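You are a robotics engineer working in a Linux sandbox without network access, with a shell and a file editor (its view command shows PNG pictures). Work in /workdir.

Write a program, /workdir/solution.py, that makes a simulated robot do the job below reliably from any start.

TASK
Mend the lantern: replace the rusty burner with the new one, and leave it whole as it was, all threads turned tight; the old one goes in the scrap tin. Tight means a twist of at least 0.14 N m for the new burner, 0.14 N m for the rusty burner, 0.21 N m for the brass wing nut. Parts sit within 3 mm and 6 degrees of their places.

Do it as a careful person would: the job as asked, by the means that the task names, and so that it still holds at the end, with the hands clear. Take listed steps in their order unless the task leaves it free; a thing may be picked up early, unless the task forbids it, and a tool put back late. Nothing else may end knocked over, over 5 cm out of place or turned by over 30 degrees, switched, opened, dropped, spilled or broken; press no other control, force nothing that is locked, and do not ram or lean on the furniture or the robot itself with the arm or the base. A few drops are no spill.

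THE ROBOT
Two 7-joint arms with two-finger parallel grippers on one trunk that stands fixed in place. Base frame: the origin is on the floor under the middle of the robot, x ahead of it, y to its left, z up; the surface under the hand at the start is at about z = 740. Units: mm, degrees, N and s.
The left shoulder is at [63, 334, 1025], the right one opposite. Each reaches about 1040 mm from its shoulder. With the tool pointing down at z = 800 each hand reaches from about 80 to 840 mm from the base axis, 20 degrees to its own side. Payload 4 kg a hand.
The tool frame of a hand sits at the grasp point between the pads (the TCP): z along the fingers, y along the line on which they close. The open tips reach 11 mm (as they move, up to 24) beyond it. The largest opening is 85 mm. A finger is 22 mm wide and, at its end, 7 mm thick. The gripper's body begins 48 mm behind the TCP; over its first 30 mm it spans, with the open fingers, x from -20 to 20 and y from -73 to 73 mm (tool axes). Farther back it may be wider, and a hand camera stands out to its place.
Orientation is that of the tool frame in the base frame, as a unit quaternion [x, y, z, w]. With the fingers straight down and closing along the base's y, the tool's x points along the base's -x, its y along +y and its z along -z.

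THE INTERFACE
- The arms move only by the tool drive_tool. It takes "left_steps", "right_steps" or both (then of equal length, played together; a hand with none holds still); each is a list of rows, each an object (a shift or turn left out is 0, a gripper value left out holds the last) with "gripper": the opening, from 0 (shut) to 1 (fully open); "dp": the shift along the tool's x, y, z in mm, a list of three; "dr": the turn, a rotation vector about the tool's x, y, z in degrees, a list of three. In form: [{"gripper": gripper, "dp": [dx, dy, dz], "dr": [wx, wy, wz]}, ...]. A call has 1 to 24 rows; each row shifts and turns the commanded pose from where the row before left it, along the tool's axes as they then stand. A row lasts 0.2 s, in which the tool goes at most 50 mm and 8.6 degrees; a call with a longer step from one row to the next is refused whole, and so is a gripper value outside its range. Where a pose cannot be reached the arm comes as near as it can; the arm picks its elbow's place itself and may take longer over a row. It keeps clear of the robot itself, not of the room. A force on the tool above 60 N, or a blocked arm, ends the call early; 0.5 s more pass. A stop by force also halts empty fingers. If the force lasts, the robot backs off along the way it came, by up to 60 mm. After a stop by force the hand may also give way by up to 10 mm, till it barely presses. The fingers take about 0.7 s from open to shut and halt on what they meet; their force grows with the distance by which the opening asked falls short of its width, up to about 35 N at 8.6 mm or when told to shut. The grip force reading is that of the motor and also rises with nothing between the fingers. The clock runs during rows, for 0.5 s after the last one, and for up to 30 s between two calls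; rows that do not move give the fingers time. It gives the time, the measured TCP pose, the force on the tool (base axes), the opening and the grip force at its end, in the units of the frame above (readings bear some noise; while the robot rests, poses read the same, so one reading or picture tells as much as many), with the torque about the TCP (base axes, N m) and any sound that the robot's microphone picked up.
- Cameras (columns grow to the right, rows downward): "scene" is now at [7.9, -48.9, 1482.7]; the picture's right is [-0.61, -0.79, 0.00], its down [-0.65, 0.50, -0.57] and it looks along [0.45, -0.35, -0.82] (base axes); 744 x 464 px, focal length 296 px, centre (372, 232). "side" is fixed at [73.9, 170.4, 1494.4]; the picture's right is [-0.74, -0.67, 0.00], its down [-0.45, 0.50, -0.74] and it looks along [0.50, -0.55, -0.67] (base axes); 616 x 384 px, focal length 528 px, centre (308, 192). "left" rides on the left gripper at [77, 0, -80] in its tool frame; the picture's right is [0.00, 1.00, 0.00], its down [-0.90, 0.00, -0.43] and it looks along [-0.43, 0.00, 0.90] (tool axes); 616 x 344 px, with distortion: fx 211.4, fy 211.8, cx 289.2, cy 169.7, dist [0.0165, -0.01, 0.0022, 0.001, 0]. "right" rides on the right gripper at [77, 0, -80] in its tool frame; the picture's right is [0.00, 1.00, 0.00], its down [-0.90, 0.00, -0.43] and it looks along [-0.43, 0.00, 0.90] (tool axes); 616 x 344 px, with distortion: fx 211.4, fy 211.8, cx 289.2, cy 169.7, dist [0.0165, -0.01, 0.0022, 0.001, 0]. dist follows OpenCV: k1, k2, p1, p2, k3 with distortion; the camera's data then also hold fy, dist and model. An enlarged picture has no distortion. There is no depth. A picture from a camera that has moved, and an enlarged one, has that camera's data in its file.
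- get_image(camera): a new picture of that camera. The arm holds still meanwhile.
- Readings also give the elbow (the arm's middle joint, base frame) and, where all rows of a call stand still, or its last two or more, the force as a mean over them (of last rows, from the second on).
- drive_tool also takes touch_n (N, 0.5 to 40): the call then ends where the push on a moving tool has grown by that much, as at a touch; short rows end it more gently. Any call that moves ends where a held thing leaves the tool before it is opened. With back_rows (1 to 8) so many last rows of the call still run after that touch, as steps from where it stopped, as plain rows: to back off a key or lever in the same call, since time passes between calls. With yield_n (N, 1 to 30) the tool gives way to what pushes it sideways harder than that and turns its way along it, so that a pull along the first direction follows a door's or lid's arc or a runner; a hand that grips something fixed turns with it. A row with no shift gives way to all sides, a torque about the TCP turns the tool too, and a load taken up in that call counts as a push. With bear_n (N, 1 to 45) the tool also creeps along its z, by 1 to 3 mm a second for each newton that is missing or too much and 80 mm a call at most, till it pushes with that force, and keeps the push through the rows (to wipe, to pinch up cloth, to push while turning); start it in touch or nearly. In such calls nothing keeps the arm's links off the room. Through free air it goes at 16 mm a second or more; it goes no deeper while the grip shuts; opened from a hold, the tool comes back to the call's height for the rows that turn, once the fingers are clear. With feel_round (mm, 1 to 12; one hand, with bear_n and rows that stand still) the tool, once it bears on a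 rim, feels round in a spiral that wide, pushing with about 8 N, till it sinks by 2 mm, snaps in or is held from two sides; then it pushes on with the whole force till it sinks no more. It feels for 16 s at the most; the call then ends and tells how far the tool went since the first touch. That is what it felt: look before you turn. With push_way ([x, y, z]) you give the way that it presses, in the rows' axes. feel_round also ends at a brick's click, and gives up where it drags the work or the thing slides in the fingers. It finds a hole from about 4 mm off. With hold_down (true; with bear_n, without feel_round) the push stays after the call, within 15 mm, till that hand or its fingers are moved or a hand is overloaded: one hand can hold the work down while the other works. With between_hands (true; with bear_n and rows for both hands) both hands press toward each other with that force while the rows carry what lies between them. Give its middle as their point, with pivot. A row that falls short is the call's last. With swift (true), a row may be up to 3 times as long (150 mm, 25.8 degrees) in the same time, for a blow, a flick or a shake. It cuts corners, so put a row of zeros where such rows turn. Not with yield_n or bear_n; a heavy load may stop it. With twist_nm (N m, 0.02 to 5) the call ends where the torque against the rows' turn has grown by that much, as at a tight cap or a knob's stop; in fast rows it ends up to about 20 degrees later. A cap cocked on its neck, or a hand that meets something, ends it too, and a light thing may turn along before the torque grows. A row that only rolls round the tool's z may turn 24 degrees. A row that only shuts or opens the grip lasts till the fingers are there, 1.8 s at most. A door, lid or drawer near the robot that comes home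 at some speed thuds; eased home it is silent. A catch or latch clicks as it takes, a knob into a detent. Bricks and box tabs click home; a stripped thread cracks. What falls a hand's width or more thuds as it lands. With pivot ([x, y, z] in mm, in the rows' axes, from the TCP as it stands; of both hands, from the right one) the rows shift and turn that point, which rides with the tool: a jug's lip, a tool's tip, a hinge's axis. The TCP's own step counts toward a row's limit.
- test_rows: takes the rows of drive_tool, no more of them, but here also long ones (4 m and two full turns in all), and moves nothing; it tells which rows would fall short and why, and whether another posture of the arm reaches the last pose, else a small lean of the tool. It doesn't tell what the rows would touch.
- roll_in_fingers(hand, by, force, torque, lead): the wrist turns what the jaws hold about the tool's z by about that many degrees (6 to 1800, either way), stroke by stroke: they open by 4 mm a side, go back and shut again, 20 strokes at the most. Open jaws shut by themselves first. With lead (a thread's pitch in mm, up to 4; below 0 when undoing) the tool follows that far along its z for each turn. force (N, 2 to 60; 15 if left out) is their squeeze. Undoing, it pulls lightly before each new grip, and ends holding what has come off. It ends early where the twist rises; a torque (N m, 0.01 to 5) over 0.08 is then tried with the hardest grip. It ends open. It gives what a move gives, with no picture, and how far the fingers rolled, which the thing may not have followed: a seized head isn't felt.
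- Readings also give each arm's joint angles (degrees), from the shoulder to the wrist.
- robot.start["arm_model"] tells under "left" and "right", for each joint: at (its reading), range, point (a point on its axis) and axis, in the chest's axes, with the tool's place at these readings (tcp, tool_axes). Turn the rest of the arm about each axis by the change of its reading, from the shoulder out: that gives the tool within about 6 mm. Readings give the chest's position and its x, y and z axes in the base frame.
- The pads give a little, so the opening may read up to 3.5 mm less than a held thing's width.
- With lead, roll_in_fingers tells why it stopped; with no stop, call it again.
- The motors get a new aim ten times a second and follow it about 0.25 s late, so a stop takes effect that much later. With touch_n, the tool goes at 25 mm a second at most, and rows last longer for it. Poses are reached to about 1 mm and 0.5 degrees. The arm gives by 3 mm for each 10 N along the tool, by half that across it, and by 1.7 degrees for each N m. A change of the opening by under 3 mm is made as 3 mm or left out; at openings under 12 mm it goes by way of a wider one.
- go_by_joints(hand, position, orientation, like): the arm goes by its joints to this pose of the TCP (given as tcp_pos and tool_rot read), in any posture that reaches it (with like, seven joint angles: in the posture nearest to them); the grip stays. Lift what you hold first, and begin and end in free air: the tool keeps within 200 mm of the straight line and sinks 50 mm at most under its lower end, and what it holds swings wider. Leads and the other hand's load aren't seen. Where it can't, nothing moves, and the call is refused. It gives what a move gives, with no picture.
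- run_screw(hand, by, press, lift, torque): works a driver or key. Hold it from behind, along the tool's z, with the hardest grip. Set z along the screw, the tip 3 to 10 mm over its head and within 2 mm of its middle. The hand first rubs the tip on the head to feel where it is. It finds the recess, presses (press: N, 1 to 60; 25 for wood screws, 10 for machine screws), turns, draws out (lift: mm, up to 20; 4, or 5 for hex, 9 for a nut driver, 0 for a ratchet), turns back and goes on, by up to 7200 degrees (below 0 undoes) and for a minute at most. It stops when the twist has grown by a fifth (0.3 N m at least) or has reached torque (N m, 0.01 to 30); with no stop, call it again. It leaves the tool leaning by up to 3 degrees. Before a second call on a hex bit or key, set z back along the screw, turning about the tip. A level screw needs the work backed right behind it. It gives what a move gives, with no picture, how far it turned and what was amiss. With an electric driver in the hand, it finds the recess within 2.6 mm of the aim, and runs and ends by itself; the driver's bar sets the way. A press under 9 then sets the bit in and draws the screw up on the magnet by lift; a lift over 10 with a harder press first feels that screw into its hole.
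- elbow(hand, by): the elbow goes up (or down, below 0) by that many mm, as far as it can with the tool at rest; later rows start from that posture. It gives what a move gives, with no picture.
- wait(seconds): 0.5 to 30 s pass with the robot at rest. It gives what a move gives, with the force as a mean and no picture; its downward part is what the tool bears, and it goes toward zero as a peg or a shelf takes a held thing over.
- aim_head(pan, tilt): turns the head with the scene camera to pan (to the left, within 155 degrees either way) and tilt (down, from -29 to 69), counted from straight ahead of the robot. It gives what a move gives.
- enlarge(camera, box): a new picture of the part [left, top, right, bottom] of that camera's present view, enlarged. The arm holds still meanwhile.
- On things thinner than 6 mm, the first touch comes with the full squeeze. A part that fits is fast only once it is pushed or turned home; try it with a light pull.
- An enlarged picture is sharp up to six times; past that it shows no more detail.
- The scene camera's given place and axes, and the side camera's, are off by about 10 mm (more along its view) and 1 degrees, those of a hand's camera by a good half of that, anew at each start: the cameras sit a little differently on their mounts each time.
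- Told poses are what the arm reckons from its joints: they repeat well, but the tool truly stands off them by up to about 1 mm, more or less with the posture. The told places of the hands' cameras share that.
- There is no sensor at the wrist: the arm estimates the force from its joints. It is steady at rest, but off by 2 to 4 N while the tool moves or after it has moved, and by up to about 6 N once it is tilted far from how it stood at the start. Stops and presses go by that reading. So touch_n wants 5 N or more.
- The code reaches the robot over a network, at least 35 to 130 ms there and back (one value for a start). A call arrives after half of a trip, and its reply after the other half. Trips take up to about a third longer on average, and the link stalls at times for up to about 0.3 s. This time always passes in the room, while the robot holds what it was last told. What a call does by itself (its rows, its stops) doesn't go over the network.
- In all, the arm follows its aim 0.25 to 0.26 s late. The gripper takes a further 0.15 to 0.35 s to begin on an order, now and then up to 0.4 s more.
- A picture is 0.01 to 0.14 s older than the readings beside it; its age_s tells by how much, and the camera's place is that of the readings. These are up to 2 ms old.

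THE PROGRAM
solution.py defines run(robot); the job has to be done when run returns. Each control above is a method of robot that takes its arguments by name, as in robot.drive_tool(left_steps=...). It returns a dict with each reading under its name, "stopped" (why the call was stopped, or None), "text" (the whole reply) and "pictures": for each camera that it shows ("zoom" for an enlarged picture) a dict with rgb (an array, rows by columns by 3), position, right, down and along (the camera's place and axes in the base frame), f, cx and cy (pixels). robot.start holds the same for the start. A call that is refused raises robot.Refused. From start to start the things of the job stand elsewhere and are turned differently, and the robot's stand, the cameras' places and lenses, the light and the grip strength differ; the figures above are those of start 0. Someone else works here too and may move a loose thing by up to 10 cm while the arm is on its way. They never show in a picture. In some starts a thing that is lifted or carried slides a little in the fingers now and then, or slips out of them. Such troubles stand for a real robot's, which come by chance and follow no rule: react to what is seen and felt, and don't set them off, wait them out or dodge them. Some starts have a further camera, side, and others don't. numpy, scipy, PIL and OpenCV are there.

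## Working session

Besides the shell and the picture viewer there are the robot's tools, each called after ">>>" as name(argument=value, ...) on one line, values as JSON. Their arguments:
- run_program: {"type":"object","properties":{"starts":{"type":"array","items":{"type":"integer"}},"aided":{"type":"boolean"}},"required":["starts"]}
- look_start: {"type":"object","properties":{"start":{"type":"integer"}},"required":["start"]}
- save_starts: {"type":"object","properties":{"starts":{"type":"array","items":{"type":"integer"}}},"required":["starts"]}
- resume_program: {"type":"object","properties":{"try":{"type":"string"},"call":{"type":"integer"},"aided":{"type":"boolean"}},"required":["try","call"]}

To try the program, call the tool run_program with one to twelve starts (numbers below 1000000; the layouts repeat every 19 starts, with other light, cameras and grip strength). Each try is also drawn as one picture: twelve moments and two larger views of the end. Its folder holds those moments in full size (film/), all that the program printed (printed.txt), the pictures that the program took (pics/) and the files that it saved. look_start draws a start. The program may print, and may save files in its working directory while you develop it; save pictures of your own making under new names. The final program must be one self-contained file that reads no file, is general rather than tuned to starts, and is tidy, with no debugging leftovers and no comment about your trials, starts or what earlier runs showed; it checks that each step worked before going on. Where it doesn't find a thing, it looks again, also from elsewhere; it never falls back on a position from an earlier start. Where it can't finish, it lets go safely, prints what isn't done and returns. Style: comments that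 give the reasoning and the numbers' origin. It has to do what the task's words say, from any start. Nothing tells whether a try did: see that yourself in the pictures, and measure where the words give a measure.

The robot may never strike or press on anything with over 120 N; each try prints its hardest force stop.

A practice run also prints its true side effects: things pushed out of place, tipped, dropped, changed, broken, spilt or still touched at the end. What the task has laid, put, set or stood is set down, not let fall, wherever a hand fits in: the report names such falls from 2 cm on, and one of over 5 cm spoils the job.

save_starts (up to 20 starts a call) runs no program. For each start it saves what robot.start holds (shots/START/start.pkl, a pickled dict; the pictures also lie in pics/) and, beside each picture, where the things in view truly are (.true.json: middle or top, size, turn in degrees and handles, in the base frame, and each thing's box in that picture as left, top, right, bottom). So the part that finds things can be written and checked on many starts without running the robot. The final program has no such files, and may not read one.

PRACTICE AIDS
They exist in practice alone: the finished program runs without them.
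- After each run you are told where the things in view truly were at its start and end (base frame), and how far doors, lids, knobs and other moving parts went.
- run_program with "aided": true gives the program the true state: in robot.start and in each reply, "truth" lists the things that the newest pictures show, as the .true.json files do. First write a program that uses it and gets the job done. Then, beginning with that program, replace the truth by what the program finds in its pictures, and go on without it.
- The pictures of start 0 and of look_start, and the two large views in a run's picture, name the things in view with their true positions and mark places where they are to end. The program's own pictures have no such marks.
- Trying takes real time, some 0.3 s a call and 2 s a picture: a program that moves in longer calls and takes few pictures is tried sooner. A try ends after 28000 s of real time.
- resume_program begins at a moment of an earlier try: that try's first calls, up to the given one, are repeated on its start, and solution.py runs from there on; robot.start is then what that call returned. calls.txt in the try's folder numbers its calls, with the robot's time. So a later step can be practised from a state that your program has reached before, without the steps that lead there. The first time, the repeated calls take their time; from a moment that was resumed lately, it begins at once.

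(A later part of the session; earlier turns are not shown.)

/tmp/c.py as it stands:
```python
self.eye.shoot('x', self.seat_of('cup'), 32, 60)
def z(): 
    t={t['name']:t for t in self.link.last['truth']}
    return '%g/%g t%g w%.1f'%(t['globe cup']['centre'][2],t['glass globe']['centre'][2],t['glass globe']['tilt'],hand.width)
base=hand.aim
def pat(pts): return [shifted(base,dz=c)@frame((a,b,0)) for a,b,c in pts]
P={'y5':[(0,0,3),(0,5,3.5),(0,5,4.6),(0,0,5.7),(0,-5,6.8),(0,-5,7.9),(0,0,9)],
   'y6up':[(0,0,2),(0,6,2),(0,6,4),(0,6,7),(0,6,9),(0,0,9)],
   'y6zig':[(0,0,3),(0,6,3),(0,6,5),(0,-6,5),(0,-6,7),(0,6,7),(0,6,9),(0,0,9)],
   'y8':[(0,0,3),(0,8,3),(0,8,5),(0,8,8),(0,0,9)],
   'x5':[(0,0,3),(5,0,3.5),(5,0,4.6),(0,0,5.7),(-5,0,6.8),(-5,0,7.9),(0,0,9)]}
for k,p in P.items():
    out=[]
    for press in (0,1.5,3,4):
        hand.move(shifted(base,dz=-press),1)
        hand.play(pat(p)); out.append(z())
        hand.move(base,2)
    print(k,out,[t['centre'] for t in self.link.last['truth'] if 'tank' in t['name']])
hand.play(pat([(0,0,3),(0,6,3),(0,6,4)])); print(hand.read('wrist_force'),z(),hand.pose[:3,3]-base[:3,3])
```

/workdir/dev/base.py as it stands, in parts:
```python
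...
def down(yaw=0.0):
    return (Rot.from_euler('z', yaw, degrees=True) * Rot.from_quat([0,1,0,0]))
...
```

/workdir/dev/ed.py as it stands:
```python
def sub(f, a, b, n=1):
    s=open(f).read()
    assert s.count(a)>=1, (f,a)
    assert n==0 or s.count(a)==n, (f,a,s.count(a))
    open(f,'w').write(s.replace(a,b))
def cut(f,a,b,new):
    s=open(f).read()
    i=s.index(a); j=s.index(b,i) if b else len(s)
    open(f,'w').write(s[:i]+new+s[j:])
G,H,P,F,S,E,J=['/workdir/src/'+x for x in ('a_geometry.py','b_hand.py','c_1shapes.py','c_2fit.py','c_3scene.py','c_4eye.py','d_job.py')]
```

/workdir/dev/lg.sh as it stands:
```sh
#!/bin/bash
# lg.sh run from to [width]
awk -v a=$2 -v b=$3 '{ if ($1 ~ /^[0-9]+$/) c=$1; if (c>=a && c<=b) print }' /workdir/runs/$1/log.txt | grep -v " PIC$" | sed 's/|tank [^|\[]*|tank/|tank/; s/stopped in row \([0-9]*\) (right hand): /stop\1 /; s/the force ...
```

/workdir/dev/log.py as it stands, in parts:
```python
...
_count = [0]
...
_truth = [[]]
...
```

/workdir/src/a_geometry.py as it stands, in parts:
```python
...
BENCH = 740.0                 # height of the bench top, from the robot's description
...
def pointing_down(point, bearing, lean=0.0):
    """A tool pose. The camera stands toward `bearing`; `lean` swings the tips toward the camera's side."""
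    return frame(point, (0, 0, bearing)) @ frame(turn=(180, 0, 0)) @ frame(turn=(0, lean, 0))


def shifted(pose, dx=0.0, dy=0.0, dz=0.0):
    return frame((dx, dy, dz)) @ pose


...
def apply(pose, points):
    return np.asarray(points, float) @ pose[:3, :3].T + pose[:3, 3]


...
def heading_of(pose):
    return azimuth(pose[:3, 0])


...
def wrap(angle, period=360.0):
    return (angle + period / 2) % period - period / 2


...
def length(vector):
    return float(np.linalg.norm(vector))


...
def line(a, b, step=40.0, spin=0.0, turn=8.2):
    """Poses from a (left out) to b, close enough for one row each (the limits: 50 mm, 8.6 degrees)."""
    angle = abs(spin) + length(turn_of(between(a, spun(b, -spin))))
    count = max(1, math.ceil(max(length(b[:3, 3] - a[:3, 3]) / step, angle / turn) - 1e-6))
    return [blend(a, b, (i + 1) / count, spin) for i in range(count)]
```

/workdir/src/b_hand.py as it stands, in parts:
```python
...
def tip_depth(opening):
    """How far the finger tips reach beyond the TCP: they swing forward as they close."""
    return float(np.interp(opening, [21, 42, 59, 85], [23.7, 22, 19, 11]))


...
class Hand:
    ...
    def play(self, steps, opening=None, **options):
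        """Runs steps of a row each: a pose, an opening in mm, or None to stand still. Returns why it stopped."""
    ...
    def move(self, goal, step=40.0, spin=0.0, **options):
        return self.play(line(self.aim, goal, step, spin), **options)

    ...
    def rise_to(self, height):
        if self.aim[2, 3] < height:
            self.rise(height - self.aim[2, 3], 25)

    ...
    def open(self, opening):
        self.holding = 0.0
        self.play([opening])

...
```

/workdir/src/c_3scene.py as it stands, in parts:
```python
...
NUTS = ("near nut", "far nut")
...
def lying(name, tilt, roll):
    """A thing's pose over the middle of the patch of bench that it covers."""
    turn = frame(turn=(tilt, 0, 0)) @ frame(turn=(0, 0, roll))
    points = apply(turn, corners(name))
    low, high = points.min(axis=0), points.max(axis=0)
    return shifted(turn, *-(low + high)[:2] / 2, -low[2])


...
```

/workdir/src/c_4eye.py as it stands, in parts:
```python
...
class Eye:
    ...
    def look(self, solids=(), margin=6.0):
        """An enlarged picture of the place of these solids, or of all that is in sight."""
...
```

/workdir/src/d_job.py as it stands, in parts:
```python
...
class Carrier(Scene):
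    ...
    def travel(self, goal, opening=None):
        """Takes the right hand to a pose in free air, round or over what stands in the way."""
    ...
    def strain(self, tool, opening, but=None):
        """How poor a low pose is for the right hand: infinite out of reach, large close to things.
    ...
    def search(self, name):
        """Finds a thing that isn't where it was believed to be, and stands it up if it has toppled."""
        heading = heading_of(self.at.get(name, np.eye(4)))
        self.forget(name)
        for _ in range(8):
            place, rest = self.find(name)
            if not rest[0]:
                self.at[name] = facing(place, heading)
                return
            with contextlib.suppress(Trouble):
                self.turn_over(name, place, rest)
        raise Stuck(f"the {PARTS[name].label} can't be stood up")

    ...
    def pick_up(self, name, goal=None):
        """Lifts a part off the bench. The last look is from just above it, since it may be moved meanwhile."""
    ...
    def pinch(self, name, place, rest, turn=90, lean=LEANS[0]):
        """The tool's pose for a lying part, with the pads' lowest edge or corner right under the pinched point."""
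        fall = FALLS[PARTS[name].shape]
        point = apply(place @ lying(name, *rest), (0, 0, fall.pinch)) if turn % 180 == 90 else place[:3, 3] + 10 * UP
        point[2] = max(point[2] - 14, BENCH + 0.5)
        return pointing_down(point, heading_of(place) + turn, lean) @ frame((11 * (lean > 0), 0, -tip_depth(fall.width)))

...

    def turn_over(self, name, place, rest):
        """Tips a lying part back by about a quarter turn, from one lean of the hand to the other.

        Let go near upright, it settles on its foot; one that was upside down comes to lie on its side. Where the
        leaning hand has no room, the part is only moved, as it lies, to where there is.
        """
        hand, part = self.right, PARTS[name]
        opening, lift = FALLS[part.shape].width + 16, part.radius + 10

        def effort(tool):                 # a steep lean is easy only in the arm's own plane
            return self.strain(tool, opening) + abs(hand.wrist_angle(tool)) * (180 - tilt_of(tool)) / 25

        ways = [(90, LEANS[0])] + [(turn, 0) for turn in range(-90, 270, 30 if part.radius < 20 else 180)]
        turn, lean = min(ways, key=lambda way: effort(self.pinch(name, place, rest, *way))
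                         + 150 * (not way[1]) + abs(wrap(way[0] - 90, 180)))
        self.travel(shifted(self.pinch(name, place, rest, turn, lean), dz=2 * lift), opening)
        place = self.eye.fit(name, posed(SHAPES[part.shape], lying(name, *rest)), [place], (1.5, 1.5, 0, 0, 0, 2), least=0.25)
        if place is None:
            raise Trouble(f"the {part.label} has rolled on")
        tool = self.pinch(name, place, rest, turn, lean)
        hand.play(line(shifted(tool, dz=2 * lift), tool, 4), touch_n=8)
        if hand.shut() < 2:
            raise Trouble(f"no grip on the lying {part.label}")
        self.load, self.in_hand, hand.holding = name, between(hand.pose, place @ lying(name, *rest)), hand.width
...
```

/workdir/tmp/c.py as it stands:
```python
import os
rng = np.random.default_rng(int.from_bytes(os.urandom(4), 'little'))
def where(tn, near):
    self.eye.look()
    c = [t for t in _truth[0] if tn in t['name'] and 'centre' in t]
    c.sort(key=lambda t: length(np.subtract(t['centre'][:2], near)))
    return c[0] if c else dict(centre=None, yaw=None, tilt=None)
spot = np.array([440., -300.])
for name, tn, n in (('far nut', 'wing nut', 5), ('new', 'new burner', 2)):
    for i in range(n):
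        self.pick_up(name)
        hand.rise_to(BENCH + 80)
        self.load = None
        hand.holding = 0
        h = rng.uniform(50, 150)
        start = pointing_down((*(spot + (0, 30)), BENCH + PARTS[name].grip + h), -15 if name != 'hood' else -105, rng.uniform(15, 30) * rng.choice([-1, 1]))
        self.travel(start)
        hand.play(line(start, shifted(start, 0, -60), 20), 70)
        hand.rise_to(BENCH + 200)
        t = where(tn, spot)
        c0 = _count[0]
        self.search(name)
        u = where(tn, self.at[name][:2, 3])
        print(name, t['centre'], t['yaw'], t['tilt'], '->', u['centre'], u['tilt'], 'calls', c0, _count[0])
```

```bash
cd /workdir && cat > tmp/e4.py <<'EOF'
import sys; sys.path.insert(0,'dev')
from ed import *
sub(J, '''                         + 150 * (not way[1]) + abs(wrap(way[0] - 90, 180)))
''', '''                         + 150 * (not way[1]) + abs(wrap(way[0] - 90, 180)) + abs(wrap(way[0] - 90)) / 3)
''')
sub(J, '''    def turn_over(self, name, place, rest):''', '''    def press_wings(self, name, place, rest):
        """A nut on its side has one wing in the air and would flip in a pinch: the shut tips press both wings down."""
        point = apply(place @ lying(name, *rest), (0, 0, 17.5))
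        tools = [pointing_down((*point[:2], BENCH + tip_depth(0)), heading_of(place) + turn) for turn in (0, 180)]
        tool = min(tools, key=lambda tool: self.strain(tool, 0))
        if self.strain(tool, 0) > 200:
            return False
        self.travel(shifted(tool, dz=25), 0)
        self.right.move(tool, 2, touch_n=6)
        return True

    def turn_over(self, name, place, rest):''')
sub(J, '''                self.turn_over(name, place, rest)
''', '''                if not (name in NUTS and rest[1] and self.press_wings(name, place, rest)):
                    self.turn_over(name, place, rest)
''')
EOF
python tmp/e4.py && sed -i "s/(('far nut', 'wing nut', 5), ('new', 'new burner', 2))/(('far nut', 'wing nut', 9), ('hood', 'hood', 2))/; s/rng.uniform(15, 30) \* rng.choice(\[-1, 1\]))/rng.uniform(25, 29) * rng.choice([-1, 1]) + 25 * (name == 'hood'))/" tmp/c.py && python dev/mk.py real runs/038_start8 165 tmp/c.py; dev/lg.sh 041_start14 150 260 100 | grep "confirm/on_bench\|take_off/go_over/lift"
```

```text
   # fit confirm/on_bench far nut r0.63 at [370.1 -220.3 740.0] d[-0.8 -0.3 0.0 | 0.0 -0.0 -0.3] err
151 t379 take_off/go_over/lift_elbow Relbow [370.7 -220.4 792.5] b7 F[3 0 1] Tz-0.04 w27.2 J-18,-34 
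   # fit confirm/on_bench hood r0.68 at [390.2 -580.5 740.0] d[0.7 -0.3 -0.0 | -0.0 -0.0 0.1] err 0.
166 t402 take_off/go_over/lift_elbow Relbow [390.4 -580.7 843.8] b-15 F[1 1 1] Tz0.05 w59.2 J-4,20 e
   # fit confirm/on_bench globe r0.38 at [460.6 -289.9 740.0] d[0.6 0.0 0.0 | 0.0 0.0 0.0] err 0.6 0
184 t425 take_off/go_over/lift_elbow Relbow [460.5 -290.6 849.4] b-15 F[0 -1 -0] Tz-0.02 w72.0 J-12,
   # fit confirm/on_bench cup r0.50 at [380.4 -450.2 740.0] d[0.6 -0.3 -0.0 | -0.0 -0.0 -0.0] err 0.
199 t445 take_off/go_over/lift_elbow Relbow [381.0 -449.8 781.5] b-15 F[-1 1 0] Tz-0.04 w70.0 J-9,-5
   # fit confirm/on_bench rusty r0.48 at [575.8 -399.9 744.0] d[0.0 0.3 0.0 | 0.0 0.0 0.0] err -0.2 
   # fit confirm/on_bench new r0.10 at [377.1 -342.7 740.0] d[-1.7 -3.2 0.0 | 0.0 -0.0 0.0] err 7.1 
   # fit confirm/on_bench new r0.57 at [369.2 -270.6 740.0] d[-0.1 -0.0 -0.0 | 0.0 -0.0 0.0] err 0.2
```

>>> resume_program(try="038_start8", call=165, aided=true)

```text
start 8: the program ran to its end; ended at 1008 s after 312 calls; force stops 0; side effects: lantern tank is still touched; lantern nut1 is still touched; picture: runs/046_start8/film.png
truly, at the start (base frame, mm): lantern tank middle [516.0, -273.0, 820.0], turned -72.0 degrees; globe cup middle [516.0, -273.0, 805.0], turned -72.0 degrees; glass globe middle [516.0, -273.0, 842.0], turned -72.0 degrees; lantern hood middle [516.0, -273.0, 913.0], turned -72.0 degrees; new burner middle [676.0, -110.0, 759.0], turned 75.0 degrees; brass wing nut middle [497.0, -216.0, 896.0], turned -72.0 degrees; brass wing nut middle [535.0, -330.0, 896.0], turned -72.0 degrees; rusty burner middle [516.0, -273.0, 802.0], turned -72.0 degrees; scrap tin top [625.0, -450.0, 744.0], turned -90.0 degrees
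truly, at the end (base frame, mm): lantern tank middle [542.0, -143.0, 820.0], turned -15.0 degrees; globe cup middle [542.0, -143.0, 805.0], turned -15.0 degrees; glass globe middle [542.0, -143.0, 842.0], turned -15.0 degrees; lantern hood middle [390.0, -580.0, 777.0], turned -15.0 degrees; new burner middle [380.0, -340.0, 759.0], turned 75.0 degrees; brass wing nut middle [370.0, -110.0, 750.0], turned -45.0 degrees; brass wing nut middle [603.0, -638.0, 747.0], turned -119.0 degrees; rusty burner middle [542.0, -143.0, 802.0], turned -15.0 degrees; scrap tin top [625.0, -450.0, 744.0], turned -90.0 degrees; scrap tin middle [625.0, -450.0, 757.0], turned -90.0 degrees; lantern leaflet middle [849.0, -538.0, 873.0], turned -84.0 degrees; fork bracket middle [560.0, 292.0, 802.0], turned -90.0 degrees
far nut [439.0, -277.0, 746.0] 134.0 117 -> [484.0, -332.0, 750.0] 0 calls 178 224
far nut [454.0, -319.0, 750.0] -75.0 0 -> [454.0, -319.0, 750.0] 0 calls 236 255
far nut [451.0, -314.0, 750.0] -20.0 0 -> [451.0, -314.0, 750.0] 0 calls 267 285
far nut [477.0, -288.0, 746.0] -50.0 117 -> [482.0, -329.0, 750.0] 0 calls 297 343
far nut [456.0, -297.0, 750.0] 167.0 0 -> [456.0, -297.0, 750.0] 0 calls 355 373
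far nut [456.0, -294.0, 750.0] 149.0 0 -> [456.0, -294.0, 750.0] 0 calls 385 403
! 477 the far wing nut can't be stood up
EXC Stuck("the far wing nut can't be stood up") at call 477
```

```bash
cd /workdir && dev/lg.sh 046_start8 410 490 200 | grep  "turn_over\|TROUBLE\|let_go\|press" | grep -v "lift_elbow" | sed 's/|tank.*//; s/search\///' | awk '!/turn_over\/travel R3 /' | cut -c1-170
```

```text
420 t854 turn_over/travel R11 [386.8 -294.3 815.6] b88 F[0 1 -1] Tz-0.14 w45.1 J-12,11,28,70 e-344,1401 L30 |nut 387 -294 747 y-33 t90 
   # fit turn_over far nut r0.40 at [386.3 -294.1 740.0] d[-0.7 -0.2 0.0 | -0.0 -0.0 -0.4] err -0.7 -0.1 h0.4 (t90 z735)
422 t858 turn_over R13 [386.8 -294.0 763.4] b87 F[1 0 0] Tz0.05 w45.1 J-7,14,18,67 e-333,1372 L32 |nut 387 -294 747 y-33 t90 
423 t860 turn_over/shut R1 [386.4 -294.0 764.1] b87 F[1 0 0] Tz0.00 w29.2 J-7,14,18,67 e-332,1372 L31 |nut 389 -294 747 y-34 t95 
424 t862 turn_over R6 [386.5 -294.4 789.4] b87 F[0 1 -1] Tz-0.12 w29.2 J-10,13,23,68 e-340,1388 L31 |nut 389 -295 773 y-34 t95 
425 t865 turn_over/travel R6 [439.6 -379.0 815.5] b66 F[-0 0 -2] Tz-0.05 w29.2 J-5,5,34,68 e-378,1387 L31 |nut 441 -380 798 y-56 t96 
426 t868 turn_over/travel R13 [598.4 -630.6 789.8] b0 F[0 0 -1] Tz-0.09 w29.2 J11,-11,60,36 e-478,1259 L31 |nut 598 -633 773 y-121 t95 
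427 t872 turn_over/lay_down R17 [598.9 -630.8 763.6] b-0 F[-0 0 1] Tz0.08 w29.2 J11,-11,57,36 e-482,1246 L31 |nut 599 -633 747 y-122 t96 
428 t874 lay_down/let_go/open R1 [598.6 -630.8 762.9] b-0 F[0 0 -0] Tz0.05 w45.1 J11,-11,57,36 e-482,1246 L31 |nut 599 -633 747 y-120 t90 
434 t890 press_wings/travel R8 [592.9 -629.4 788.6] b63 F[-0 1 -0] Tz0.03 w0.0 J-4,4,58,89 e-515,1265 L31 |nut 599 -633 747 y-120 t90 
435 t893 press_wings R13 [592.8 -629.3 771.8] b63 F[-0 0 1] Tz0.07 w0.0 J-4,5,56,90 e-518,1257 L31 |nut 599 -635 747 y-119 t96 
441 t909 press_wings/travel R8 [591.9 -632.9 788.7] b60 F[0 0 0] Tz-0.11 w0.0 J-5,5,58,87 e-518,1264 L31 |nut 598 -638 747 y-119 t90 
442 t912 press_wings R13 [591.4 -633.4 771.8] b60 F[0 0 2] Tz0.04 w0.0 J-5,5,56,87 e-521,1256 L31 |nut 599 -636 747 y-119 t96 
448 t930 press_wings/travel R8 [594.4 -630.6 788.3] b64 F[-0 -0 1] Tz-0.11 w0.0 J-6,6,58,90 e-521,1263 L31 |nut 601 -634 747 y-119 t90 
449 t933 press_wings R13 [594.1 -630.5 771.9] b64 F[-1 -0 1] Tz-0.08 w0.0 J-6,6,56,89 e-523,1256 L31 |nut 601 -636 747 y-119 t96 
455 t949 press_wings/travel R8 [593.4 -634.6 788.1] b61 F[-0 0 -1] Tz-0.03 w0.0 J-8,7,59,86 e-526,1260 L31 |nut 600 -639 747 y-119 t90 
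456 t952 press_wings R13 [593.8 -634.6 771.9] b61 F[-1 1 1] Tz-0.07 w0.0 J-6,6,57,87 e-525,1253 L31 |nut 601 -637 747 y-119 t96 
462 t968 press_wings/travel R8 [594.3 -635.6 788.1] b60 F[-0 0 -1] Tz-0.03 w0.0 J-8,7,59,85 e-527,1259 L31 |nut 601 -639 747 y-119 t90 
463 t971 press_wings R13 [594.8 -635.4 772.1] b60 F[-0 -0 1] Tz-0.04 w0.0 J-8,8,57,85 e-529,1252 L31 |nut 602 -637 747 y-119 t96 
469 t986 press_wings/travel R8 [595.2 -635.4 788.2] b60 F[0 1 -0] Tz-0.14 w0.0 J-9,9,59,84 e-530,1259 L31 |nut 601 -640 747 y-119 t90 
470 t990 press_wings R13 [595.8 -635.3 771.9] b60 F[0 0 2] Tz0.12 w0.0 J-9,9,57,84 e-532,1251 L31 |nut 602 -638 747 y-119 t96 
476 t1005 press_wings/travel R9 [595.3 -637.3 788.7] b66 F[-1 1 0] Tz-0.02 w0.0 J-12,11,59,89 e-537,1257 L31 |nut 602 -640 747 y-119 t90 
477 t1008 press_wings R13 [595.6 -637.3 771.9] b66 F[-1 -0 2] Tz0.00 w0.0 J-11,12,58,89 e-540,1248 L31 |nut 603 -638 747 y-119 t96 
   # TROUBLE search: ("the far wing nut can't be stood up",)
```

```bash
cd /workdir && cat > tmp/e5.py <<'EOF'
import sys; sys.path.insert(0,'dev')
from ed import *
cut(J, '    def press_wings(', '    def turn_over(', '''    def press_wings(self, name, place):
        """A nut on its side has one wing in the air and would flip in a pinch. The shut tips press both wings down,
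        along the arc on which they swing about the barrel's edge. Tells whether there was room for that."""
        ways = [[place @ pointing_down((0, y, z + tip_depth(0)), turn) for y, z in ((-9, 25), (-9, 12), (-16, 4))]
                for turn in (0, 180)]
        over, high, low = min(ways, key=lambda way: self.strain(way[-1], 0))
        if self.strain(low, 0) > 200:
            return False
        self.travel(over, 0)
        self.right.play(line(over, high, 3) + line(high, low, 1.5), touch_n=8)
        return True

''')
sub(J, "self.press_wings(name, place, rest)", "self.press_wings(name, place)")
EOF
python tmp/e5.py && cat > tmp/c2.py <<'EOF'
def where(tn, near):
    self.eye.look()
    c = [t for t in _truth[0] if tn in t['name'] and 'centre' in t]
    c.sort(key=lambda t: length(np.subtract(t['centre'][:2], near)))
    return c[0] if c else dict(centre=None, yaw=None, tilt=None)
self.search('far nut')
print(where('wing nut', self.at['far nut'][:2, 3]))
for name, tn in (('hood', 'hood'),):
    for lean in (55, -40):
        self.pick_up(name)
        hand.rise_to(BENCH + 120)
        self.load = None
        hand.holding = 0
        self.travel(pointing_down((590, -610, BENCH + 100), -30, lean))
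        hand.open(70)
        hand.rise_to(BENCH + 200)
        t = where(tn, (590, -610))
        c0 = _count[0]
        self.search(name)
        u = where(tn, self.at[name][:2, 3])
        print(name, t['centre'], t['yaw'], t['tilt'], '->', u['centre'], u['tilt'], 'calls', c0, _count[0])
EOF
python dev/mk.py real runs/046_start8 419 tmp/c2.py
```

```text
(no output)
```

>>> resume_program(try="046_start8", call=428, aided=true)

```text
start 8: the program ran to its end; ended at 1011 s after 90 calls; force stops 0; side effects: lantern tank is still touched; lantern hood is still touched; picture: runs/047_start8/film.png
truly, at the start (base frame, mm): lantern tank middle [516.0, -273.0, 820.0], turned -72.0 degrees; globe cup middle [516.0, -273.0, 805.0], turned -72.0 degrees; glass globe middle [516.0, -273.0, 842.0], turned -72.0 degrees; lantern hood middle [516.0, -273.0, 913.0], turned -72.0 degrees; new burner middle [676.0, -110.0, 759.0], turned 75.0 degrees; brass wing nut middle [497.0, -216.0, 896.0], turned -72.0 degrees; brass wing nut middle [535.0, -330.0, 896.0], turned -72.0 degrees; rusty burner middle [516.0, -273.0, 802.0], turned -72.0 degrees; scrap tin top [625.0, -450.0, 744.0], turned -90.0 degrees
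truly, at the end (base frame, mm): lantern tank middle [542.0, -143.0, 820.0], turned -15.0 degrees; globe cup middle [542.0, -143.0, 805.0], turned -15.0 degrees; glass globe middle [542.0, -143.0, 842.0], turned -15.0 degrees; lantern hood middle [577.0, -600.0, 828.0], turned -29.0 degrees; new burner middle [380.0, -340.0, 759.0], turned 75.0 degrees; brass wing nut middle [370.0, -110.0, 750.0], turned -45.0 degrees; brass wing nut middle [392.0, -451.0, 750.0], turned -107.0 degrees; rusty burner middle [542.0, -143.0, 802.0], turned -15.0 degrees; scrap tin top [625.0, -450.0, 744.0], turned -90.0 degrees; scrap tin middle [625.0, -450.0, 757.0], turned -90.0 degrees; lantern leaflet middle [849.0, -538.0, 873.0], turned -84.0 degrees; fork bracket middle [560.0, 292.0, 802.0], turned -90.0 degrees
{'name': 'brass wing nut', 'centre': [392.0, -451.0, 750.0], 'size': [31.0, 14.0, 20.0], 'yaw': -107.0, 'tilt': 0, 'foot_top_z': [740.0, 760.0]}
hood [580.0, -594.0, 777.0] -28.0 0 -> [580.0, -594.0, 777.0] 0 calls 483 494
! 509 the right hand does not get to its place
EXC Trouble('the right hand does not get to its place') at call 509
```

```bash
cd /workdir && ls && wc -l src/*.py dev/*.py && cat dev/mk.py && cat dev/log.py
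```

```text
dev
pics
runs
shots
solution.py
src
src_old1
src_old2
src_old3
start0
tab.py
tmp
   113 src/a_geometry.py
   187 src/b_hand.py
    82 src/c_1shapes.py
   172 src/c_2fit.py
   165 src/c_3scene.py
   243 src/c_4eye.py
   740 src/d_job.py
   156 dev/base.py
    57 dev/data.py
    10 dev/ed.py
   114 dev/eye_aid.py
    20 dev/grid.py
   110 dev/log.py
    27 dev/mk.py
    12 dev/mont.py
     8 dev/ratings.py
    19 dev/tools.py
  2235 total
"""mk.py real|final [try call codefile]"""
import sys,pickle,base64,zlib,glob
mode=sys.argv[1]
R=lambda f:open('/workdir/'+f).read()
s=''.join(open(f).read() for f in sorted(glob.glob('/workdir/src/*.py')))
if len(sys.argv)>2:
    shots=[d for d in pickle.load(open('/workdir/'+sys.argv[2]+'/shots.pkl','rb')) if d['call']<=int(sys.argv[3])]
    d=shots[-1]; st={k:d.get(k) for k in ('at','fitted','load','in_hand','hold','mount','more')}
    st['more']['eye.clear']=st['more']['eye.clear'].round().astype('int16')
    s+='''

import pickle, base64, zlib
def run(robot):
    st = pickle.loads(zlib.decompress(base64.b64decode(%r)))
    lens = dict(st['more'].pop('eye.lens'), rgb=np.zeros(st['more'].pop('size'), np.uint8))
    robot.start.setdefault('pictures', {})['right'] = lens
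    self = Job(robot)
    self.at, self.fitted, self.load, self.in_hand, self.hold = st['at'], st['fitted'], st['load'], st['in_hand'], st['hold']
    self.eye.mount = st['mount']
    for k, v in st['more'].items(): setattr(self.eye if k.startswith('eye.') else self, k.split('.')[-1], v)
    self.right.holding = self.right.width * (self.load is not None)
    _count[0] = %d
    hand = self.right
''' % (base64.b64encode(zlib.compress(pickle.dumps(st))).decode(),int(sys.argv[3]))+''.join('    '+l+'\n' for l in open(sys.argv[4]).read().split('\n'))
if mode!='final': s+=R('dev/log.py')
open('/workdir/solution.py','w').write(s)
compile(s,'solution.py','exec')


import pickle, traceback, sys
LOG = open('log.txt', 'w')
SHOTS = []
_count = [0]
_call = Link.call
JOB = [None]
_truth = [[]]
_TN = {"nut": "wing nut", "hood": "lantern hood", "globe": "glass globe", "cup": "globe cup", "rusty": "rusty burner",
       "burner": "new burner", "lantern": "lantern tank", "tin": "scrap tin"}
_SKIP = ("persist", "_trouble", 'play', 'move', 'rise', 'roll', 'move_part', 'run', '_run', '<module>', '<lambda>', '<genexpr>', '_logged', '_fit', 'look', 'fit')


def _f(v, n=1):
    return ' '.join('%.*f' % (n, x) for x in v)


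def _where(depth=3):
    f = sys._getframe(1)
    where = []
    while f is not None:
        if f.f_code.co_name not in _SKIP and 'self' in f.f_locals:
            where.append(f.f_code.co_name)
        f = f.f_back
    return '/'.join(reversed(where[:depth]))


def _state(job):
    more = {k: copy.deepcopy(getattr(job, k)) for k in ('home', 'held_at', 'engaged', 'work') if hasattr(job, k)}
    more.update({'eye.' + k: getattr(job.eye, k) for k in ('told', 'wood', 'bare', 'clear')})
    more['eye.lens'] = {k: v for k, v in job.eye.lens.items() if k != 'rgb'}
    more['size'] = job.eye.lens['rgb'].shape
    return dict(at={a: b.copy() for a, b in job.at.items() if b is not None}, fitted={a: b.copy() for a, b in job.fitted.items()},
                load=job.load, in_hand=job.in_hand, hold=job.hold, mount=job.eye.mount, more=more)


def _logged(self, name, **k):
    reply = _call(self, name, **k)
    _count[0] += 1
    where = _where()
    o, job = self.last, JOB[0]
    truth = [t for t in reply.get('truth', []) if 'centre' in t]
    if name in ('enlarge', 'get_image'):
        _truth[0] = reply.get('truth', [])
        pic = list(reply['pictures'].values())[0]
        SHOTS.append(dict(call=_count[0], where=where, args=k, cam={a: b for a, b in pic.items() if a != 'rgb'}, truth=reply.get('truth'),
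                          last={a: b for a, b in o.items() if a.startswith(('left', 'right', 't')) and a not in ('text', 'truth')}, fits=[], **_state(job)))
        LOG.write('%d %s PIC\n' % (_count[0], where))
        return reply
    h = 'left' if 'left_steps' in k or k.get('hand') == 'left' else 'right'
    T = frame(o[h + '_tcp_pos'], Rotation.from_quat(o[h + '_tool_rot']).as_rotvec(degrees=True))
    near = sorted(truth, key=lambda t: length(np.subtract(t['centre'], T[:3, 3] - (0, 0, 25))))[:1] + [t for t in truth if 'tank' in t['name']]
    extra = [l[:100] for l in reply['text'].split('\n') if l and not l.startswith(('left', 'right', 'chest', 'head', 't:'))]
    LOG.write('%d t%.0f %s %s%s [%s] b%.0f F[%s] Tz%.2f w%.1f J%.0f,%.0f,%.0f,%.0f e%s L%.0f %s %s\n' % (
        _count[0], o['t'], where, h[0].upper(), len(k.get(h + '_steps', [])) or name, _f(T[:3, 3]), heading_of(T), _f(o[h + '_wrist_force'], 0), o[h + '_wrist_torque'][2],
        o[h + '_width'], o[h + '_joint angles'][2], *o[h + '_joint angles'][4:], '%.0f,%.0f' % tuple(o[h + '_elbow'][1:]), o['left_wrist_force'][2],
        ' '.join('|%s %s y%g t%g' % (t['name'].split()[-1], _f(t['centre'], 0), t['yaw'], t['tilt']) for t in near), extra or ''))
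    return reply


Link.call = _logged
_init = Job.__init__


def _init_logged(self, robot):
    _init(self, robot)
    JOB[0] = self


Job.__init__ = _init_logged
_align = align


def align(view, solids, guesses, spread):
    pose, rating = _align(view, solids, guesses, spread)
    f = sys._getframe(1)
    name = next((g.f_locals['name'] for g in (f, f.f_back) if isinstance(g.f_locals.get('name'), str)), None)
    c = [t for t in _truth[0] if name and _TN[PARTS[name].shape] in t['name']]
    c.sort(key=lambda t: length(np.subtract(t.get('centre', t.get('top'))[:2], pose[:2, 3])))
    e = ''
    if c:
        t = c[0]
        e = 'err %s h%.1f (t%g z%g)' % (_f(pose[:2, 3] - t.get('centre', t.get('top'))[:2]), wrap(heading_of(pose) - t['yaw'], 180), t.get('tilt', 0), t.get('foot_top_z', [0])[0])
    d = between(guesses[len(guesses) // 2], pose)
    LOG.write('   # fit %s %s r%.2f at [%s] d[%s | %s] %s\n' % (_where(2), name, rating, _f(pose[:3, 3]), _f(d[:3, 3]), _f(turn_of(d)), e))
    if SHOTS: SHOTS[-1]['fits'].append((name, pose, rating, _where(1), guesses, spread))
    return pose, rating


def _trouble(self, *a):
    Exception.__init__(self, *a)
    LOG.write('   # TROUBLE %s: %s\n' % (_where(), a))
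    print('!', _count[0], a[0])


Stuck.__init__ = _trouble
_run = run


def run(robot):
    try:
        _run(robot)
    except Exception as e:
        LOG.write(traceback.format_exc())
        print('EXC', repr(e)[:200], 'at call', _count[0])
    finally:
        if JOB[0]: LOG.write('mount %s %s\n' % (_f(between(JOB[0].eye.told, JOB[0].eye.mount)[:3, 3]), _f(turn_of(between(JOB[0].eye.told, JOB[0].eye.mount)), 2)))
        LOG.close()
        pickle.dump(SHOTS, open('shots.pkl', 'wb'))
```

```bash
cd /workdir && cat src/a_geometry.py src/b_hand.py
```

```text
import contextlib
import copy
import functools
import math
from dataclasses import dataclass

import cv2
import numpy as np
from scipy import ndimage
from scipy.spatial.transform import Rotation

BENCH = 740.0                 # height of the bench top, from the robot's description
UP = np.array([0.0, 0.0, 1.0])


class Stuck(Exception):
    """The job can't go on; the message says why."""


class Trouble(Stuck):
    """A step did not work, but may at another try."""


# ---------------------------------------------------------------- poses (4 x 4 matrices; mm, degrees)

def frame(origin=(0, 0, 0), turn=(0, 0, 0)):
    """A pose from a position and a rotation vector."""
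    pose = np.eye(4)
    pose[:3, :3] = Rotation.from_rotvec(turn, degrees=True).as_matrix()
    pose[:3, 3] = origin
    return pose


def upright(xy, heading=0.0, z=BENCH):
    return frame((xy[0], xy[1], z), (0, 0, heading))


def pointing_down(point, bearing, lean=0.0):
    """A tool pose. The camera stands toward `bearing`; `lean` swings the tips toward the camera's side."""
    return frame(point, (0, 0, bearing)) @ frame(turn=(180, 0, 0)) @ frame(turn=(0, lean, 0))


def shifted(pose, dx=0.0, dy=0.0, dz=0.0):
    return frame((dx, dy, dz)) @ pose


def spun(pose, angle):
    """The pose turned about the vertical through its own origin."""
    turned = frame(turn=(0, 0, angle)) @ pose
    turned[:3, 3] = pose[:3, 3]
    return turned


def apply(pose, points):
    return np.asarray(points, float) @ pose[:3, :3].T + pose[:3, 3]


def between(a, b):
    """Pose b in the axes of pose a."""
    return np.linalg.solve(a, b)


def turn_of(pose):
    return Rotation.from_matrix(pose[:3, :3]).as_rotvec(degrees=True)


def azimuth(vector):
    return math.degrees(math.atan2(vector[1], vector[0]))


def heading_of(pose):
    return azimuth(pose[:3, 0])


def tilt_of(pose):
    return math.degrees(math.acos(np.clip(pose[2, 2], -1, 1)))


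def toward(angle):
    return np.array([math.cos(math.radians(angle)), math.sin(math.radians(angle))])


def wrap(angle, period=360.0):
    return (angle + period / 2) % period - period / 2


def facing(pose, heading):
    """The pose, or the same turned by half a turn, whichever is nearer to this heading."""
    return spun(pose, 180 * round((heading - heading_of(pose)) / 180))


def length(vector):
    return float(np.linalg.norm(vector))


def apart(a, b):
    """Level distance between the origins of two poses."""
    return length(a[:2, 3] - b[:2, 3])


def blend(a, b, share, spin=0.0):
    """The pose `share` of the way from a to b; `spin` says which way round the vertical it goes."""
    rest = turn_of(between(a, spun(b, -spin)))
    pose = spun(a @ frame(turn=share * rest), share * spin)
    pose[:3, 3] = a[:3, 3] + share * (b[:3, 3] - a[:3, 3])
    return pose


def line(a, b, step=40.0, spin=0.0, turn=8.2):
    """Poses from a (left out) to b, close enough for one row each (the limits: 50 mm, 8.6 degrees)."""
    angle = abs(spin) + length(turn_of(between(a, spun(b, -spin))))
    count = max(1, math.ceil(max(length(b[:3, 3] - a[:3, 3]) / step, angle / turn) - 1e-6))
    return [blend(a, b, (i + 1) / count, spin) for i in range(count)]


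# ---------------------------------------------------------------- the arms

class Link:
    """The robot, with its newest readings kept."""

    def __init__(self, robot):
        self.robot = robot
        self.last = robot.start

    def call(self, name, **arguments):
        try:
            reply = getattr(self.robot, name)(**arguments)
        except self.robot.Refused as refusal:
            raise Trouble(f"{name} was refused ({refusal})") from refusal
        if "right_tcp_pos" in reply:
            self.last = reply
        return reply


def tip_depth(opening):
    """How far the finger tips reach beyond the TCP: they swing forward as they close."""
    return float(np.interp(opening, [21, 42, 59, 85], [23.7, 22, 19, 11]))


def hand_points(opening):
    """Points on the outside of the gripper, in the tool's axes, for keeping it clear of things."""
    half, tip = opening / 2, tip_depth(opening)
    finger = [(11, half, tip), (11, half + 7, tip), (11, half + 13, tip - 7), (11, half + 13, tip - 22),
              (13, half + 22, tip - 36), (14, half + 31, tip - 50), (14, 0.6 * half + 45, tip - 72),
              (14, 0.3 * half + 57, -76)]
    points = [(x * sx, y * sy, z) for x, y, z in finger for sx in (-1, 0, 1) for sy in (-1, 1)]
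    points += [(x, y, -48) for x in (-20, 0, 20) for y in (-20, 0, 20)]                  # palm
    points += [(x, y, -85) for x in (-54, -42, -30, 48, 64, 82, 99) for y in (-16, 0, 16)]  # box and camera
    points += [(*(r * toward(a)), z) for r, z in ((45, -110), (50, -155), (55, -200), (60, -250), (70, -310))
               for a in range(0, 360, 30)]                                               # wrist
    return np.array(points, float)


class Hand:
    """One arm. Rows count from the pose last commanded, so that pose is kept here as `aim`."""

    WRIST = 309.5             # from the TCP back to the wrist's middle, by the arm model
    REACH = (270.0, 712.0)    # shoulder to wrist: the links are 420 and 314 long, with the elbow not quite straight

    def __init__(self, link, side):
        self.link, self.side = link, side
        self.sense = 1 if side == "right" else -1    # the way the last joint counts, seen from above
        start = link.robot.start
        self.shoulder = np.add(start["chest position"], start["arm_model"][side]["point"][1]) \
            if "arm_model" in start else np.array([60.0, -330.0 * self.sense, 1025.0])
        self.aim = self.pose
        self.holding = 0.0    # the grip's width while it carries something

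    def read(self, name):
        return self.link.last[f"{self.side}_{name}"]

    @property
    def pose(self):
        return frame(self.read("tcp_pos"), Rotation.from_quat(self.read("tool_rot")).as_rotvec(degrees=True))

    @property
    def width(self):
        return self.read("width")

    def outward(self, pose):
        """The direction from the shoulder to the wrist."""
        return azimuth(pose[:3, 3] - self.WRIST * pose[:3, 2] - self.shoulder)

    def wrist_angle(self, pose):
        """The last joint's angle with the elbow up: 0 when the camera stands away from the shoulder."""
        return wrap(heading_of(pose) - self.outward(pose))

    def reaches(self, pose):
        """The last joint ends at 175 degrees, and the elbow's drift takes up to 25 of them; the one before ends at 117."""
        arm = pose[:3, 3] - self.WRIST * pose[:3, 2] - self.shoulder
        stretch = length(arm)
        if not self.REACH[0] < stretch < self.REACH[1]:
            return False
        dip = math.acos((stretch ** 2 + 314 ** 2 - 420 ** 2) / (2 * stretch * 314)) - math.asin(arm[2] / stretch)
        forearm = np.append(math.cos(dip) * toward(azimuth(arm)), -math.sin(dip))
        return abs(self.wrist_angle(pose)) <= 150 and forearm @ pose[:3, 2] > math.cos(math.radians(112))

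    def spin_to(self, goal):
        """The turn about the vertical to the goal's bearing that keeps the last joint off its end stop."""
        joint = self.sense * self.read("joint angles")[6]
        now = joint + wrap(self.wrist_angle(self.aim) - joint)
        return self.wrist_angle(goal) - now + wrap(self.outward(goal) - self.outward(self.aim))

    def play(self, steps, opening=None, **options):
        """Runs steps of a row each: a pose, an opening in mm, or None to stand still. Returns why it stopped."""
        for first in range(0, len(steps), 24):
            rows, aims = [], [self.aim]
            for step in steps[first:first + 24]:
                if step is None:
                    rows.append({})
                elif np.isscalar(step):
                    rows.append({"gripper": step / 85})
                else:                                # rounded as the robot rounds them, so that `aim` stays true
                    change = between(aims[-1], step)
                    shift, turn = change[:3, 3].round(1), turn_of(change).round(2)
                    rows.append({"dp": shift.tolist(), "dr": turn.tolist()})
                    aims.append(aims[-1] @ frame(shift, turn))
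            if opening is not None and first == 0:
                rows[0]["gripper"] = opening / 85
            stopped = self.link.call("drive_tool", **{f"{self.side}_steps": rows}, **options)["stopped"]
            self.aim = self.reached(aims) if stopped else aims[-1]
            if "bear_n" in options:
                self.aim = self.pose
            if self.holding and (self.width < 1.5 or "left the tool" in str(stopped)):
                self.holding = 0.0
                raise Trouble("the part slipped out of the fingers")
            if self.holding and abs(self.width - self.holding) > 2.5:
                self.holding = self.width
                raise Trouble("the part has slid a long way in the fingers")
            if stopped:
                return stopped
        return None

    def reached(self, aims):
        """After a stop the commanded pose lies on the planned path, where the tool got to."""
        pose = self.pose

        def miss(aim):
            change = between(aim, pose)
            return math.hypot(length(change[:3, 3]), 2 * length(turn_of(change)))

        path = [blend(a, b, share) for a, b in zip(aims, aims[1:]) for share in np.linspace(0, 1, 13)]
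        best = min(path, key=miss, default=aims[0])
        return best if miss(best) < 3.5 else pose

    def move(self, goal, step=40.0, spin=0.0, **options):
        return self.play(line(self.aim, goal, step, spin), **options)

    def rise(self, height, step=20.0, **options):
        return self.move(shifted(self.aim, dz=height), step, **options)

    def rise_to(self, height):
        if self.aim[2, 3] < height:
            self.rise(height - self.aim[2, 3], 25)

    def arrive(self, goal):
        """Ends a move through free air: makes up for any drift between `aim` and the tool."""
        for _ in range(3):
            change = between(goal, self.pose)
            if length(change[:3, 3]) < 2 and length(turn_of(change)) < 0.8:
                break
            self.aim = self.pose
            self.move(goal, 15)
        if length(between(goal, self.pose)[:3, 3]) > 6:
            raise Trouble(f"the {self.side} hand does not get to its place")
        self.trim()

    def trim(self):
        """In free air: draws `aim` to the tool. Poses scatter by about 1 mm, so less than that counts by half."""
        off = (self.pose - self.aim)[:2, 3]
        self.aim = shifted(self.aim, *(off if length(off) > 1 else off / 2))

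    @staticmethod
    def rolls(start, angle, rise=0.0, turn=23.0):
        """Steps of a roll, anticlockwise from above; a row that only rolls may turn 24 degrees."""
        count = max(1, math.ceil(abs(angle) / turn))
        return [start @ frame((0, 0, -rise * i / count), (0, 0, -angle * i / count)) for i in range(1, count + 1)]

    def roll(self, angle, rise=0.0, turn=23.0, **options):
        return self.play(self.rolls(self.aim, angle, rise, turn), **options)

    def open(self, opening):
        self.holding = 0.0
        self.play([opening])

    def shut(self):
        self.play([0.0])
        return self.width

    def unfold(self, goal):
        """Goes to a pose in the plain posture, elbow up. From some others the first joint runs into its stop."""
        like = [self.sense * self.outward(goal), 20, 0, 80, 0, 80, self.sense * self.wrist_angle(goal)]
        self.link.call("go_by_joints", hand=self.side, position=goal[:3, 3].tolist(), like=like,
                       orientation=Rotation.from_matrix(goal[:3, :3]).as_quat().tolist())
        self.aim = goal
        self.arrive(goal)

    def lift_elbow(self):
        """Rolling makes the elbow wander sideways and down, toward the other arm or the bench."""
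        self.link.call("elbow", hand=self.side, by=200)
```

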